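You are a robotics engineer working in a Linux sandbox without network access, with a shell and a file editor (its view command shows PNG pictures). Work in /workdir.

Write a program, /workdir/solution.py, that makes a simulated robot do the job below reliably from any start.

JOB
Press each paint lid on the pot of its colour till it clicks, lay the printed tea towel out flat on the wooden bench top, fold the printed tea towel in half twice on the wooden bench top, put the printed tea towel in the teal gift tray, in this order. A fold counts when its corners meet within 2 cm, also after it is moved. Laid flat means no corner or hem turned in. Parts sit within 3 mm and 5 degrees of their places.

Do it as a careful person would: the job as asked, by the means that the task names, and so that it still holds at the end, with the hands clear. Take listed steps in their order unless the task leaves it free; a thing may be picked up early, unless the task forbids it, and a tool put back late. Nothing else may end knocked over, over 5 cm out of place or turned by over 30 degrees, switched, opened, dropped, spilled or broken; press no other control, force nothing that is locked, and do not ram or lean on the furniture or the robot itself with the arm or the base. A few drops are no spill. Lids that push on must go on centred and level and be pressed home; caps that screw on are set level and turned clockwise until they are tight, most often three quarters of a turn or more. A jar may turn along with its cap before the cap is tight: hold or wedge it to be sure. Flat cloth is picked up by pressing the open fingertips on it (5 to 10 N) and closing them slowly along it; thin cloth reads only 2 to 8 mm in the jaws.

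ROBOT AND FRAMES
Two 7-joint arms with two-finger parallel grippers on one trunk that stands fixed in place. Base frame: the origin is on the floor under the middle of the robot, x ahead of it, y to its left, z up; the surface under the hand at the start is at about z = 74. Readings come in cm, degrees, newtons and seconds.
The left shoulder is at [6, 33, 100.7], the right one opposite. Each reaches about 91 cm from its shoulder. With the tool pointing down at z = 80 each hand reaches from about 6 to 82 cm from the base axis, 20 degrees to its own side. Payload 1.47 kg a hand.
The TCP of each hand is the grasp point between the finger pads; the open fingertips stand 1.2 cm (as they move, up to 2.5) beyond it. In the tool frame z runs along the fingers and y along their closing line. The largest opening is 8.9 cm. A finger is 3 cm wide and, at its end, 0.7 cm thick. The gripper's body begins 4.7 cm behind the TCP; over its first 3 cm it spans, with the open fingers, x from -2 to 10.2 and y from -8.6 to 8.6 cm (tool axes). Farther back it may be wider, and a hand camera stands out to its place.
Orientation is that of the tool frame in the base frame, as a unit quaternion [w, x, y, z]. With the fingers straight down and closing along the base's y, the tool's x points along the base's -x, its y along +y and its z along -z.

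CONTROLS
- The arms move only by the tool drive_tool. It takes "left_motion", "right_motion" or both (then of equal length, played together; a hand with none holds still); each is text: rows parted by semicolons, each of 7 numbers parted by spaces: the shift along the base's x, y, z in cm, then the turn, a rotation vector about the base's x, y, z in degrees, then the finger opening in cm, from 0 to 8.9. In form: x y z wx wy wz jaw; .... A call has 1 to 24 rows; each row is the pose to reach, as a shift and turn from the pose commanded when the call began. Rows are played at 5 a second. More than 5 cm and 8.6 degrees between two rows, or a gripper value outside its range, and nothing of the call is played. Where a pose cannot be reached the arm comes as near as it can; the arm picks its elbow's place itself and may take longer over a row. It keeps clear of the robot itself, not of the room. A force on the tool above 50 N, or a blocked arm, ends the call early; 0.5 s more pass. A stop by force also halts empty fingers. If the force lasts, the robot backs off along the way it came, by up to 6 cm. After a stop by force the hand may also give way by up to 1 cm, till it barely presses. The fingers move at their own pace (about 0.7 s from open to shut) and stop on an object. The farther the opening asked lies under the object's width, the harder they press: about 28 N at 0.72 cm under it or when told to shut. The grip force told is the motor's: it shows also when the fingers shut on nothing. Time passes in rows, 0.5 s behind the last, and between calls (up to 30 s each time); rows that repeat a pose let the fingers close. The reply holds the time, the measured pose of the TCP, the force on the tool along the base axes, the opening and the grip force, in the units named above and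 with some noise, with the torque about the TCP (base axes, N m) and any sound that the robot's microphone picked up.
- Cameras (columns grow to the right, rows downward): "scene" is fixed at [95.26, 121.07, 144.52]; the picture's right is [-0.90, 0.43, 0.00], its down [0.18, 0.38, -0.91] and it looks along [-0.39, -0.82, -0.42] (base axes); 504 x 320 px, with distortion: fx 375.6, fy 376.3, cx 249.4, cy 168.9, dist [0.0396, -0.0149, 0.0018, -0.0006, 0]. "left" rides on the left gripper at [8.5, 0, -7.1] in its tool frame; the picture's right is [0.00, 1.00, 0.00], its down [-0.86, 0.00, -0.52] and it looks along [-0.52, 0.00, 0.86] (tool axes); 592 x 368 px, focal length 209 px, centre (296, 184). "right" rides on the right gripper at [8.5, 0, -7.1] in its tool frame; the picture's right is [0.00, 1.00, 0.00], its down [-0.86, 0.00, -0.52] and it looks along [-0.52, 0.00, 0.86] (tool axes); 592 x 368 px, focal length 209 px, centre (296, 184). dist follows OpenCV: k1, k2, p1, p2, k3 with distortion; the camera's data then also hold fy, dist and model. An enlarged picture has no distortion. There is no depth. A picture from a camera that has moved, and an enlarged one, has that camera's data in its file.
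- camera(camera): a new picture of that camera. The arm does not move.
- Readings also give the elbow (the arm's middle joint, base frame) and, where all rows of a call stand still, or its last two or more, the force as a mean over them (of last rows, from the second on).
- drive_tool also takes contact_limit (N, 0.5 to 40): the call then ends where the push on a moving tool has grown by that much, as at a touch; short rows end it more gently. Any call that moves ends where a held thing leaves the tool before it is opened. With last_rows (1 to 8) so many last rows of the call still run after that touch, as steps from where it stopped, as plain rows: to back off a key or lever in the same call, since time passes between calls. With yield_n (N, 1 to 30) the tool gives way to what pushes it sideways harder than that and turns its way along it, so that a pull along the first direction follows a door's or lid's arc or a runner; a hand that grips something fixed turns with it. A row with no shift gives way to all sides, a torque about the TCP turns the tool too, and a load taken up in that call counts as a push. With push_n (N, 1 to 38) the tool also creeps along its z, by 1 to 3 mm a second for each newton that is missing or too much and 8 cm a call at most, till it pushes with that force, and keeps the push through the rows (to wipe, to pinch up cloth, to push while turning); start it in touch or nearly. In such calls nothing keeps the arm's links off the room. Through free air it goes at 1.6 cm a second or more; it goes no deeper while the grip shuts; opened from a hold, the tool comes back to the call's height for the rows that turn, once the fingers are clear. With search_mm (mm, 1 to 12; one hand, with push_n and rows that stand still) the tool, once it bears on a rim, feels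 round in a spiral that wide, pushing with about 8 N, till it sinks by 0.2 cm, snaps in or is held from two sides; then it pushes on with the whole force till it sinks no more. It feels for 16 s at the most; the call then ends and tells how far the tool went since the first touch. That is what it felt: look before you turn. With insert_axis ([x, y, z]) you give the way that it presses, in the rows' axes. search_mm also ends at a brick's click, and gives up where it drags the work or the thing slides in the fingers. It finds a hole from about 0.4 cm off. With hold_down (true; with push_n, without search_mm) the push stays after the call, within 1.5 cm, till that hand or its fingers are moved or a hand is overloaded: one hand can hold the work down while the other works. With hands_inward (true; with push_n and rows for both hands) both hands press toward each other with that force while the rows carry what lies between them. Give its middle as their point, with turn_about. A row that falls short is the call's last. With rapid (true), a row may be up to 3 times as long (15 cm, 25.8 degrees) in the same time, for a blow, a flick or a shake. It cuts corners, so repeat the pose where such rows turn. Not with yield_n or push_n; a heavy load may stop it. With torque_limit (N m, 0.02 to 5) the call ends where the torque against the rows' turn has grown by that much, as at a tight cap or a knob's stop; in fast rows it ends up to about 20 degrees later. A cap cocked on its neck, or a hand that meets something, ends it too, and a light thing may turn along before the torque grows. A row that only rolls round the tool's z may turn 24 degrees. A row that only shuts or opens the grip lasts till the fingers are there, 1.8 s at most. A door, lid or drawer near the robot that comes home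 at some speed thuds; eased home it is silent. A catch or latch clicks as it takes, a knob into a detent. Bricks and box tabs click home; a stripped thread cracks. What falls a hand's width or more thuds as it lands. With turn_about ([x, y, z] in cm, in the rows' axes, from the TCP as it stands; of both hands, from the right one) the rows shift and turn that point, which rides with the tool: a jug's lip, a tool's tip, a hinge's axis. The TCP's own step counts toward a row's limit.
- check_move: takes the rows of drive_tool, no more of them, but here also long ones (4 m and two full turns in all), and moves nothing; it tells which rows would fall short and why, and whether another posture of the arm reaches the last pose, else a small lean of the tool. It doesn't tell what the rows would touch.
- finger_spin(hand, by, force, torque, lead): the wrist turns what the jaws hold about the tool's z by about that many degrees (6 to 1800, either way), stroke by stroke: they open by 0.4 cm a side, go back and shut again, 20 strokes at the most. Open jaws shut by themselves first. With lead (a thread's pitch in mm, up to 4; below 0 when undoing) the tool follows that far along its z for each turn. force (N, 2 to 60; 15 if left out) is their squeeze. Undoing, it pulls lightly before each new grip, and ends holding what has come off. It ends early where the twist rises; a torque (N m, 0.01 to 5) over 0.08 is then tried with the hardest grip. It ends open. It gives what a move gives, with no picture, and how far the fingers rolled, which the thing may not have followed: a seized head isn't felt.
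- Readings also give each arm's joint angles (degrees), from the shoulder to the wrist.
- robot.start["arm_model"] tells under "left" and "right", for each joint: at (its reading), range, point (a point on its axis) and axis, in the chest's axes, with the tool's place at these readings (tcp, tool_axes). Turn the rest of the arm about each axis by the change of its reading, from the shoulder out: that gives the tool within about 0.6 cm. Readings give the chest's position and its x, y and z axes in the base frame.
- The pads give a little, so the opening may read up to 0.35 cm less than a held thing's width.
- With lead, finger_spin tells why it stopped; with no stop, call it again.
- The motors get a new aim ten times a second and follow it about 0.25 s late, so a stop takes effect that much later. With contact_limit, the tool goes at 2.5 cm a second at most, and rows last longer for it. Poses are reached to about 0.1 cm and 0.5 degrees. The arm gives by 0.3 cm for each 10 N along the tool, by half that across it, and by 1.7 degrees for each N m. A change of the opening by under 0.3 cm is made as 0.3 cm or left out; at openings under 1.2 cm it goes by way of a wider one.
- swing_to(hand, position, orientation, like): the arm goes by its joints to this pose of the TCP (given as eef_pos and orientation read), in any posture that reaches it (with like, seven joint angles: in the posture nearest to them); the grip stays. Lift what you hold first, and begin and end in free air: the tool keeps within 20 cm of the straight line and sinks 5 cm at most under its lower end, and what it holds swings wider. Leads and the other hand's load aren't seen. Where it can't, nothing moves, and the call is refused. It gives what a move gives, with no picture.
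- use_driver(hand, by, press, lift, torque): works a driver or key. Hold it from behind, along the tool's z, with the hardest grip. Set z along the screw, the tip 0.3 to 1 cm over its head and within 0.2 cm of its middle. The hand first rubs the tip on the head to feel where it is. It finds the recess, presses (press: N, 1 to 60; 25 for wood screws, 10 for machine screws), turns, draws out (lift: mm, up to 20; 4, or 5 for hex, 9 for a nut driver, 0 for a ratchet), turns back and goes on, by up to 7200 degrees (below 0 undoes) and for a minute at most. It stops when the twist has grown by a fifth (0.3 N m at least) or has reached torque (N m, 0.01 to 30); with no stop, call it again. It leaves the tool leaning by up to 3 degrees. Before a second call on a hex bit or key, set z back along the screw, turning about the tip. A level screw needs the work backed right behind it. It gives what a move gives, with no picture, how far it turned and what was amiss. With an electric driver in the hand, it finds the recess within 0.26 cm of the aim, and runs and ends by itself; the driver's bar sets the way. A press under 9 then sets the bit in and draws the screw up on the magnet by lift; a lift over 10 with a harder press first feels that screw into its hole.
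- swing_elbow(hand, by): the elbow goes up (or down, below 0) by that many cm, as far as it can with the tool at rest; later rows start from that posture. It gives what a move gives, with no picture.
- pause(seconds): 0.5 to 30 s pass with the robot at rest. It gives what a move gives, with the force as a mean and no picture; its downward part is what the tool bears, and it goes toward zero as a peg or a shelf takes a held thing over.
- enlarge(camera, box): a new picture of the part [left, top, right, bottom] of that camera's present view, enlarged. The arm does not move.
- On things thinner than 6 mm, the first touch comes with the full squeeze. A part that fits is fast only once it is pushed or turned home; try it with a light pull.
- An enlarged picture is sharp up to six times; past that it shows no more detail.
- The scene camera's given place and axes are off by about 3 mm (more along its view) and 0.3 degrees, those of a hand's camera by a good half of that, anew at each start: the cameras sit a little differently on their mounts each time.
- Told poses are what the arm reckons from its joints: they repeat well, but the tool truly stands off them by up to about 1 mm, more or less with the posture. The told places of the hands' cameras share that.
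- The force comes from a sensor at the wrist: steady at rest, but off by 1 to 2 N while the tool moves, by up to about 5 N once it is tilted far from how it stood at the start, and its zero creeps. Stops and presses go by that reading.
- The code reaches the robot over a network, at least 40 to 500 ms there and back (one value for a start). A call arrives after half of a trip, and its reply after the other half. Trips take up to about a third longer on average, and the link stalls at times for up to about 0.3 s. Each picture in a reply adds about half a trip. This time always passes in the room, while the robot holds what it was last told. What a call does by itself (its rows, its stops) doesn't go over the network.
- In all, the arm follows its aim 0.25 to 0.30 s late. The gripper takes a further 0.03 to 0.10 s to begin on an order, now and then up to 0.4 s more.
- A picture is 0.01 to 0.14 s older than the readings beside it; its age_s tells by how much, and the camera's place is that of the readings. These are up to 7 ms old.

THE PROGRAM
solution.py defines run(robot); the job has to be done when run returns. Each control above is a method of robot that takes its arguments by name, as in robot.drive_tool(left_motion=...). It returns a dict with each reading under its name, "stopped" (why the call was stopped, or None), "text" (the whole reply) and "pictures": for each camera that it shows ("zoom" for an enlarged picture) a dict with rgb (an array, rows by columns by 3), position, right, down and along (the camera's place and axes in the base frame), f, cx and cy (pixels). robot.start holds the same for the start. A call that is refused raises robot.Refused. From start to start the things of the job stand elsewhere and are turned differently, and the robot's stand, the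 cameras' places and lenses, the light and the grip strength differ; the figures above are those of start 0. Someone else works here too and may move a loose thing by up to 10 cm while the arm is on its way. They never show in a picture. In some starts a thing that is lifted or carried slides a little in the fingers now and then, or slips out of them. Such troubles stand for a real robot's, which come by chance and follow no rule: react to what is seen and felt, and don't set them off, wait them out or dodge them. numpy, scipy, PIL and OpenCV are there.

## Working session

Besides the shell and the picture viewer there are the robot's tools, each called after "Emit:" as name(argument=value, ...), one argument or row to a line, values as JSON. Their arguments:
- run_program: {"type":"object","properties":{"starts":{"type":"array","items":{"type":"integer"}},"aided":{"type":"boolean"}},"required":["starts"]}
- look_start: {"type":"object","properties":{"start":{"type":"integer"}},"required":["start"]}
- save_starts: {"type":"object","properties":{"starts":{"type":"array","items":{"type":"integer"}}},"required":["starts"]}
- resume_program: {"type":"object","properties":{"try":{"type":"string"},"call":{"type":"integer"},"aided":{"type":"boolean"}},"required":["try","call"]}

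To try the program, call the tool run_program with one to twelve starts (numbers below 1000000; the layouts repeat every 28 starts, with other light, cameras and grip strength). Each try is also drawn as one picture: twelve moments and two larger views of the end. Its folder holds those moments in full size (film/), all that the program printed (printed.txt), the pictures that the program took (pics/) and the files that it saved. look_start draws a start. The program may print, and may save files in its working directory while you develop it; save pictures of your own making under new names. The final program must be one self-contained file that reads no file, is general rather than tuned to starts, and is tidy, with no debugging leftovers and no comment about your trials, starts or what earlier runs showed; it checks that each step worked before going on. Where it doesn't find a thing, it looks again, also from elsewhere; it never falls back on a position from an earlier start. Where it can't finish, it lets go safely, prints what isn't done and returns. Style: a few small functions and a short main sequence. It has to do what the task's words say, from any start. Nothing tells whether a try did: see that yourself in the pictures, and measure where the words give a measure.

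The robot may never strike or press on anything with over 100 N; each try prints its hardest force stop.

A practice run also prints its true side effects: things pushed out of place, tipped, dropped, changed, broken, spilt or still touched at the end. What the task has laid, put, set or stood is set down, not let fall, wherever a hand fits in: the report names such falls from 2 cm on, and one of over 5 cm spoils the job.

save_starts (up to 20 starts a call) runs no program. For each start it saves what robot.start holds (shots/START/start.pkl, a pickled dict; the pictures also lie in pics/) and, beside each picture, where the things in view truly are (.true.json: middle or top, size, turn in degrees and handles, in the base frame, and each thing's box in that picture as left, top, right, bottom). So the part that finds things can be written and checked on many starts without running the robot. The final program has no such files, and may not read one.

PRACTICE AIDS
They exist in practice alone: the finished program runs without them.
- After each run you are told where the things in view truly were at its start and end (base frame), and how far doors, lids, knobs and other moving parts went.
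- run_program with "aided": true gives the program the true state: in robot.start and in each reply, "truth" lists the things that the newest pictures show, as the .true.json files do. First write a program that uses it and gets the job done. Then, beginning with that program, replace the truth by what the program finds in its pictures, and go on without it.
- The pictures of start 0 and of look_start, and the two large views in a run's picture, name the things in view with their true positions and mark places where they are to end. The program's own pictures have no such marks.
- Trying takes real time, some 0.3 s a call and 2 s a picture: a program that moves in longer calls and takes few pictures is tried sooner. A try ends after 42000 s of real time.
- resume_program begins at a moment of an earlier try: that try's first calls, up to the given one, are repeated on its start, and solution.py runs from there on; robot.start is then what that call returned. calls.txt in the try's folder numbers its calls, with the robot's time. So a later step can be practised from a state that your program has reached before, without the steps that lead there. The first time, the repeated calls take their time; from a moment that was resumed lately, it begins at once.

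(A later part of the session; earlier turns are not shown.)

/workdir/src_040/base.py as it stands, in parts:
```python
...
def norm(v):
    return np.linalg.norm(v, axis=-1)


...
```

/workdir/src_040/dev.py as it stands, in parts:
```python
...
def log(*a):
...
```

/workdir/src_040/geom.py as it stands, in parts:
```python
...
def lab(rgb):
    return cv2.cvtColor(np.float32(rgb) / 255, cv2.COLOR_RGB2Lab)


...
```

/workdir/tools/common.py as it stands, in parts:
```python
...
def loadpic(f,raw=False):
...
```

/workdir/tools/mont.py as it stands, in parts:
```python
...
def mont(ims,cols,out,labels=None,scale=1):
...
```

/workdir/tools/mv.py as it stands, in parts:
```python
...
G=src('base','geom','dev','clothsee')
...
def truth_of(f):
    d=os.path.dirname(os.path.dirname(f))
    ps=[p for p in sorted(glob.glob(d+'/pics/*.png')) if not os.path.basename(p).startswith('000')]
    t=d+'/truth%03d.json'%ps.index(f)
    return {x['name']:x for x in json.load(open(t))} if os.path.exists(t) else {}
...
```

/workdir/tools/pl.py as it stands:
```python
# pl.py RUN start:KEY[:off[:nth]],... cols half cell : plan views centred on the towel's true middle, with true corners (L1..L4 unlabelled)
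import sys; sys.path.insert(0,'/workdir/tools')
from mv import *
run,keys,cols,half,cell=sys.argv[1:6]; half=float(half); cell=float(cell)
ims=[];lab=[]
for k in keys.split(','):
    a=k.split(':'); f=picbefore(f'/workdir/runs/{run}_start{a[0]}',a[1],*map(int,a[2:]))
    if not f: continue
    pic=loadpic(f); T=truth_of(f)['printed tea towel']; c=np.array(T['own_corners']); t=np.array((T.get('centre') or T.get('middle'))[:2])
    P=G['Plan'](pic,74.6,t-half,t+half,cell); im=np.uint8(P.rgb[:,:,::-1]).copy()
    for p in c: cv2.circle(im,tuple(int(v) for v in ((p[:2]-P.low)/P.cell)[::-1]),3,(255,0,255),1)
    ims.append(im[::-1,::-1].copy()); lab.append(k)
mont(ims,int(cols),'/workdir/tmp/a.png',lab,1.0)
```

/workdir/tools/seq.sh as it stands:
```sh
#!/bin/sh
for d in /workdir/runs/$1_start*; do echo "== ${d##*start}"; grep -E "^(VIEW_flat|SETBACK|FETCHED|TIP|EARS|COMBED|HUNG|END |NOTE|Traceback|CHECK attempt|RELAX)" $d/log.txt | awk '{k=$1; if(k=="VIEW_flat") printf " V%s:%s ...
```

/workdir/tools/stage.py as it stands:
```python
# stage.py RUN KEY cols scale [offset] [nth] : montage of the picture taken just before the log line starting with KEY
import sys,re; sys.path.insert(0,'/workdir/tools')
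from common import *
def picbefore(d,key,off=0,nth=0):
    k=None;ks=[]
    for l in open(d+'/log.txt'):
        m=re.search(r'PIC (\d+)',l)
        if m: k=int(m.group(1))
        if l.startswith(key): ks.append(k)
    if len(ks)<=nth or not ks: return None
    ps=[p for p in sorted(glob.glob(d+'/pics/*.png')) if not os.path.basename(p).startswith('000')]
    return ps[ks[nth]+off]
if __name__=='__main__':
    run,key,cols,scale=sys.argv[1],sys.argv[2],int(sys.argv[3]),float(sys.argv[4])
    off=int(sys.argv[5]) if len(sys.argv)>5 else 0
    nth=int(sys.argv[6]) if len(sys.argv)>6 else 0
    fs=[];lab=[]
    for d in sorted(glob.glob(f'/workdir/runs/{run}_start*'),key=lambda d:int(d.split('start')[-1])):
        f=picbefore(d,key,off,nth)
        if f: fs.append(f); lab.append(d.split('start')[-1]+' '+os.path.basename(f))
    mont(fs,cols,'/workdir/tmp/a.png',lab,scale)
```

View /workdir/tmp/a.png

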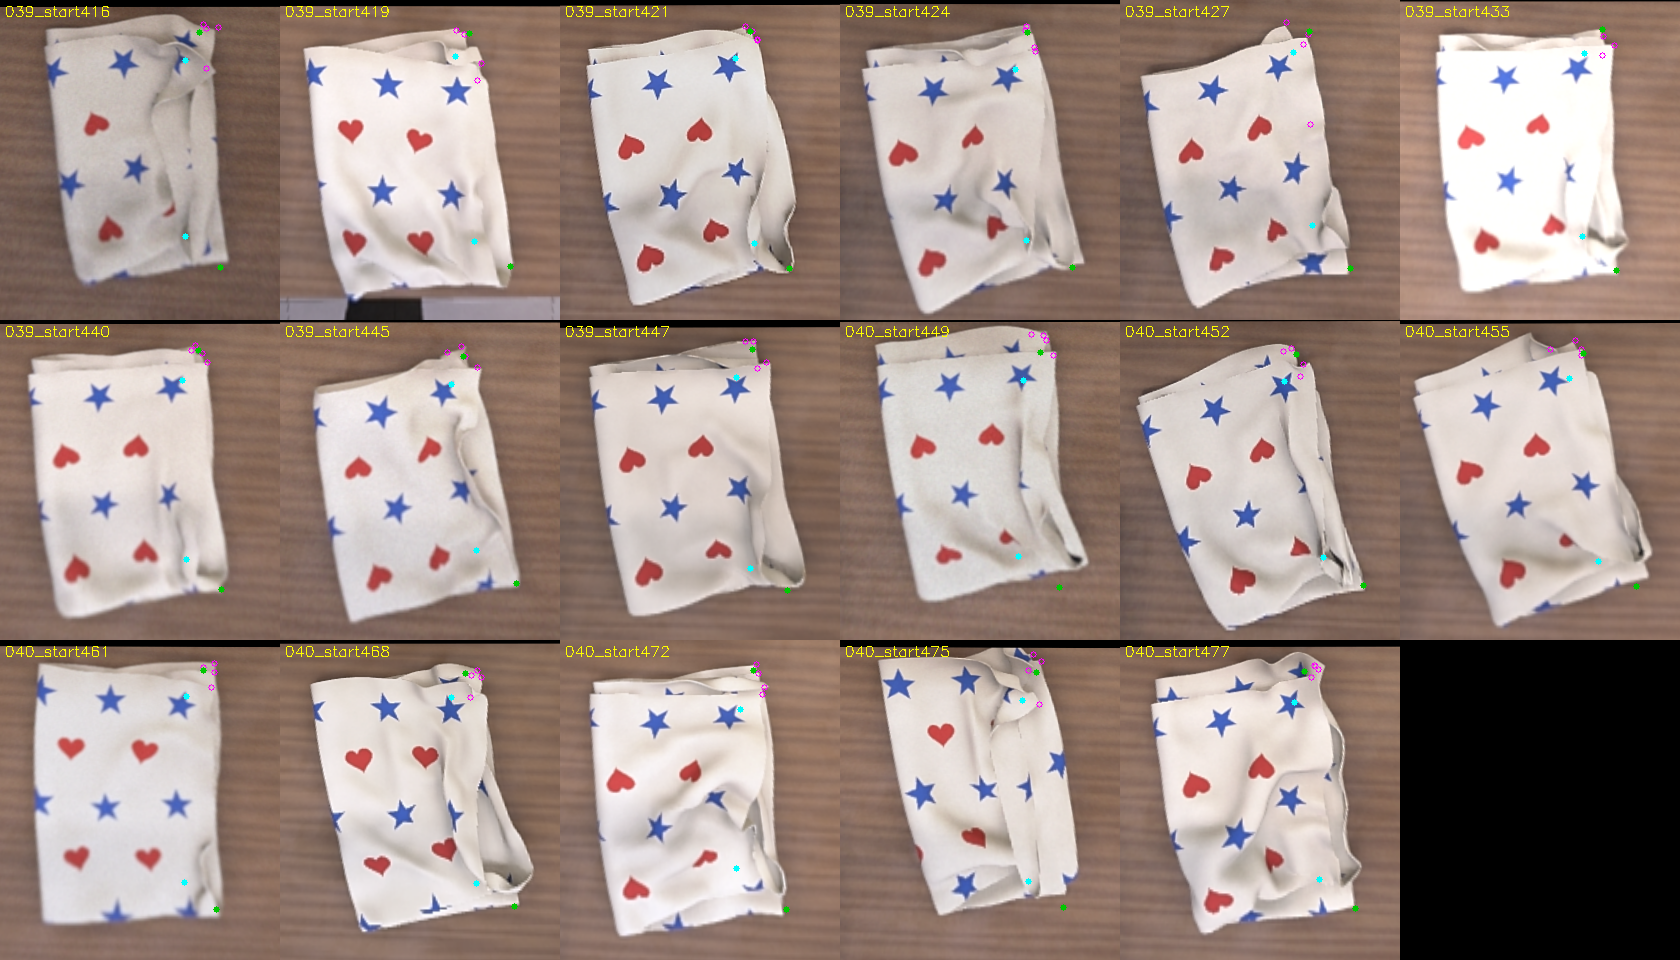

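```bash
cd /workdir
cat > tools/c1.py <<'E'
# c1.py RUN.. : fold-1 corners, normalised (hem up, selvedge right), sorted by error
import sys; sys.path.insert(0,'/workdir/tools')
from mv import *
def nums(l): return [float(x) for x in re.findall(r'-?\d+\.?\d*',l.split('TW')[0])]
def samples(runs):
  for run in runs:
    for d in sorted(glob.glob(f'/workdir/runs/{run}_start*')):
        ps=[p for p in sorted(glob.glob(d+'/pics/*.png')) if not os.path.basename(p).startswith('000')]
        for l in open(d+'/log.txt'):
            m=re.search(r'PIC (\d+)',l)
            if m: k=int(m.group(1))
            if l.startswith('CORNERS 0'):
                ends=np.array(nums(l)[1:5]).reshape(2,2)
                for i in (0,1):
                    f=ps[k-1+i]; c=np.array(truth_of(f)['printed tea towel']['own_corners']); c=c[np.argsort(np.linalg.norm(c[:,:2]-ends[i],axis=1))[:2]]
                    yield np.linalg.norm((c[0]-c[1])[:2]),d[-3:]+'LR'[i],f,ends,i,c
if __name__=='__main__':
    ims=[];lab=[]
    for e,name,f,ends,i,c in sorted(samples(sys.argv[1:]),key=lambda s:-s[0]):
        P=G['Plan'](loadpic(f),74.5,ends[i]-(11,9.5 if i==0 else 3),ends[i]+(3,3 if i==0 else 9.5),0.075); im=np.uint8(P.rgb[:,:,::-1]).copy()
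        for p in c: cv2.circle(im,tuple(int(v) for v in ((p[:2]-P.low)/P.cell)[::-1]),3,(255,0,255),1)
        im=im[::-1] if i==0 else im[::-1,::-1]
        ims.append(im[:186,:166].copy()); lab.append('%s %.1f'%(name,e))
    mont(ims,10,'/workdir/tmp/a.png',lab,1.0)
E
python tools/c1.py 040
```

```text
(no output)
```

View /workdir/tmp/a.png

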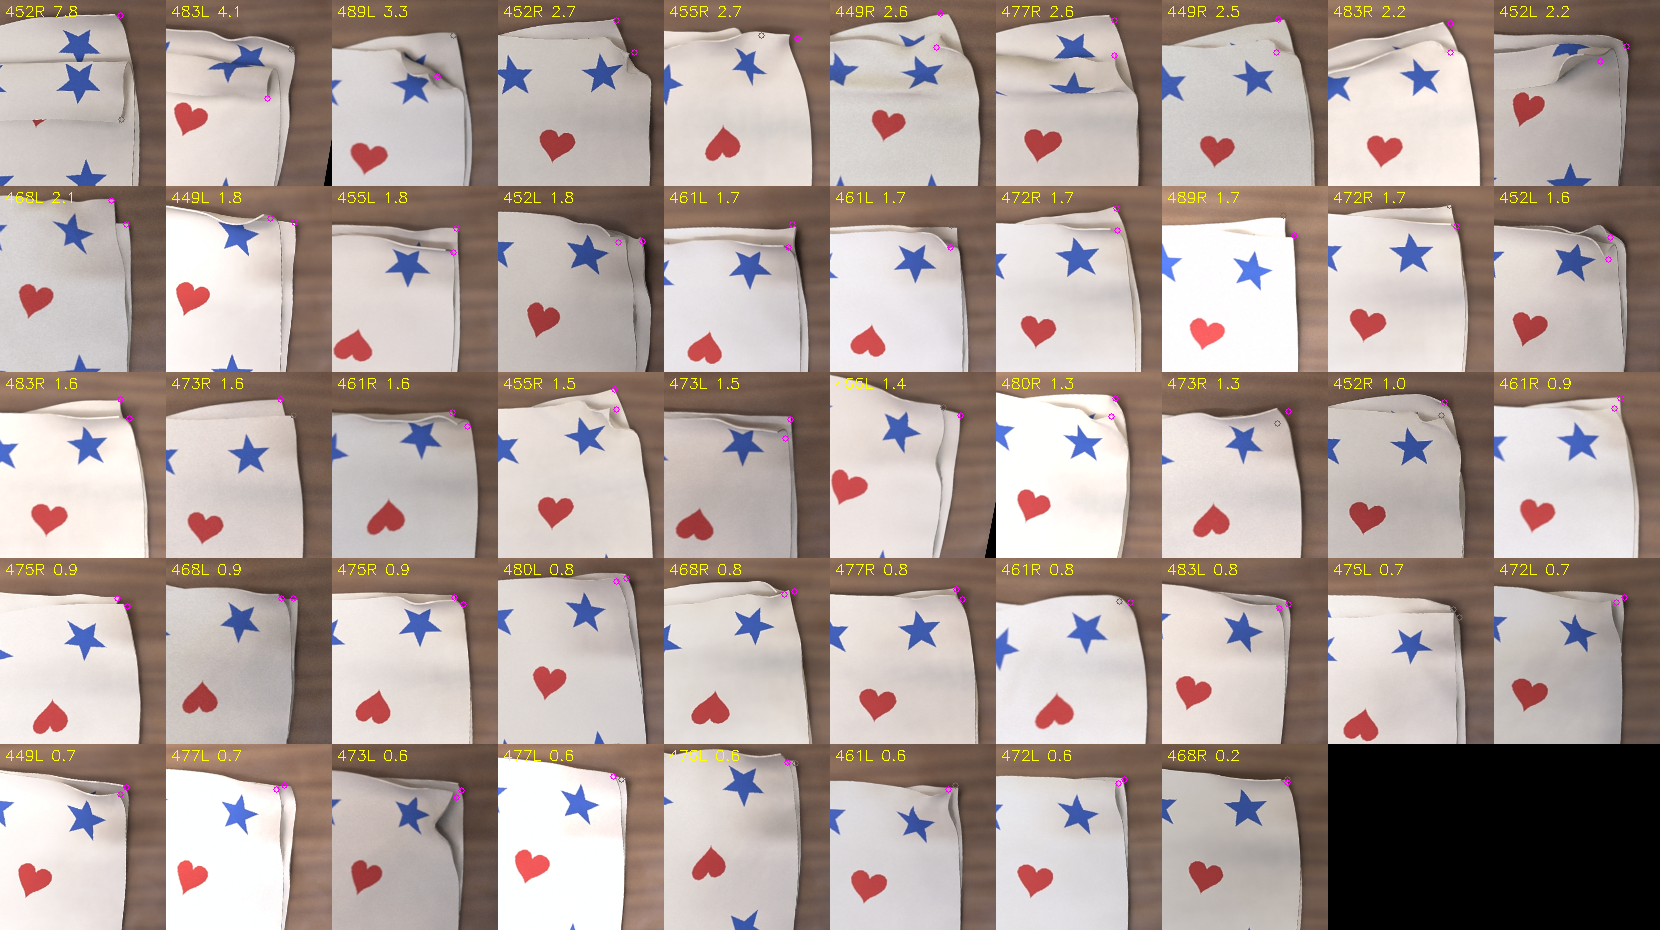

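```bash
cd /workdir; ls; wc -l src/*.py
```

```text
pics
runs
shots
solution.py
src
src_012
src_013
src_019
src_021
src_022
src_025
src_027
src_028
src_029
src_030
src_034
src_037
src_038
src_039
src_040
start0
tmp
tools
   206 src/base.py
   621 src/cloth.py
   130 src/clothsee.py
    61 src/dev.py
    41 src/devcloth.py
    93 src/dry.py
    17 src/e1.py
    57 src/e10.py
   115 src/e11.py
   114 src/e12.py
   119 src/e13.py
   152 src/e14.py
   121 src/e15.py
    10 src/e16.py
    19 src/e17.py
    35 src/e18.py
     9 src/e19.py
    18 src/e2.py
   114 src/e20.py
    12 src/e21.py
   132 src/e3.py
   167 src/e4.py
   107 src/e5.py
    22 src/e6.py
    26 src/e7.py
   289 src/e8.py
    23 src/e9.py
    66 src/geom.py
   163 src/lids.py
    92 src/lidsee.py
  3151 total
```

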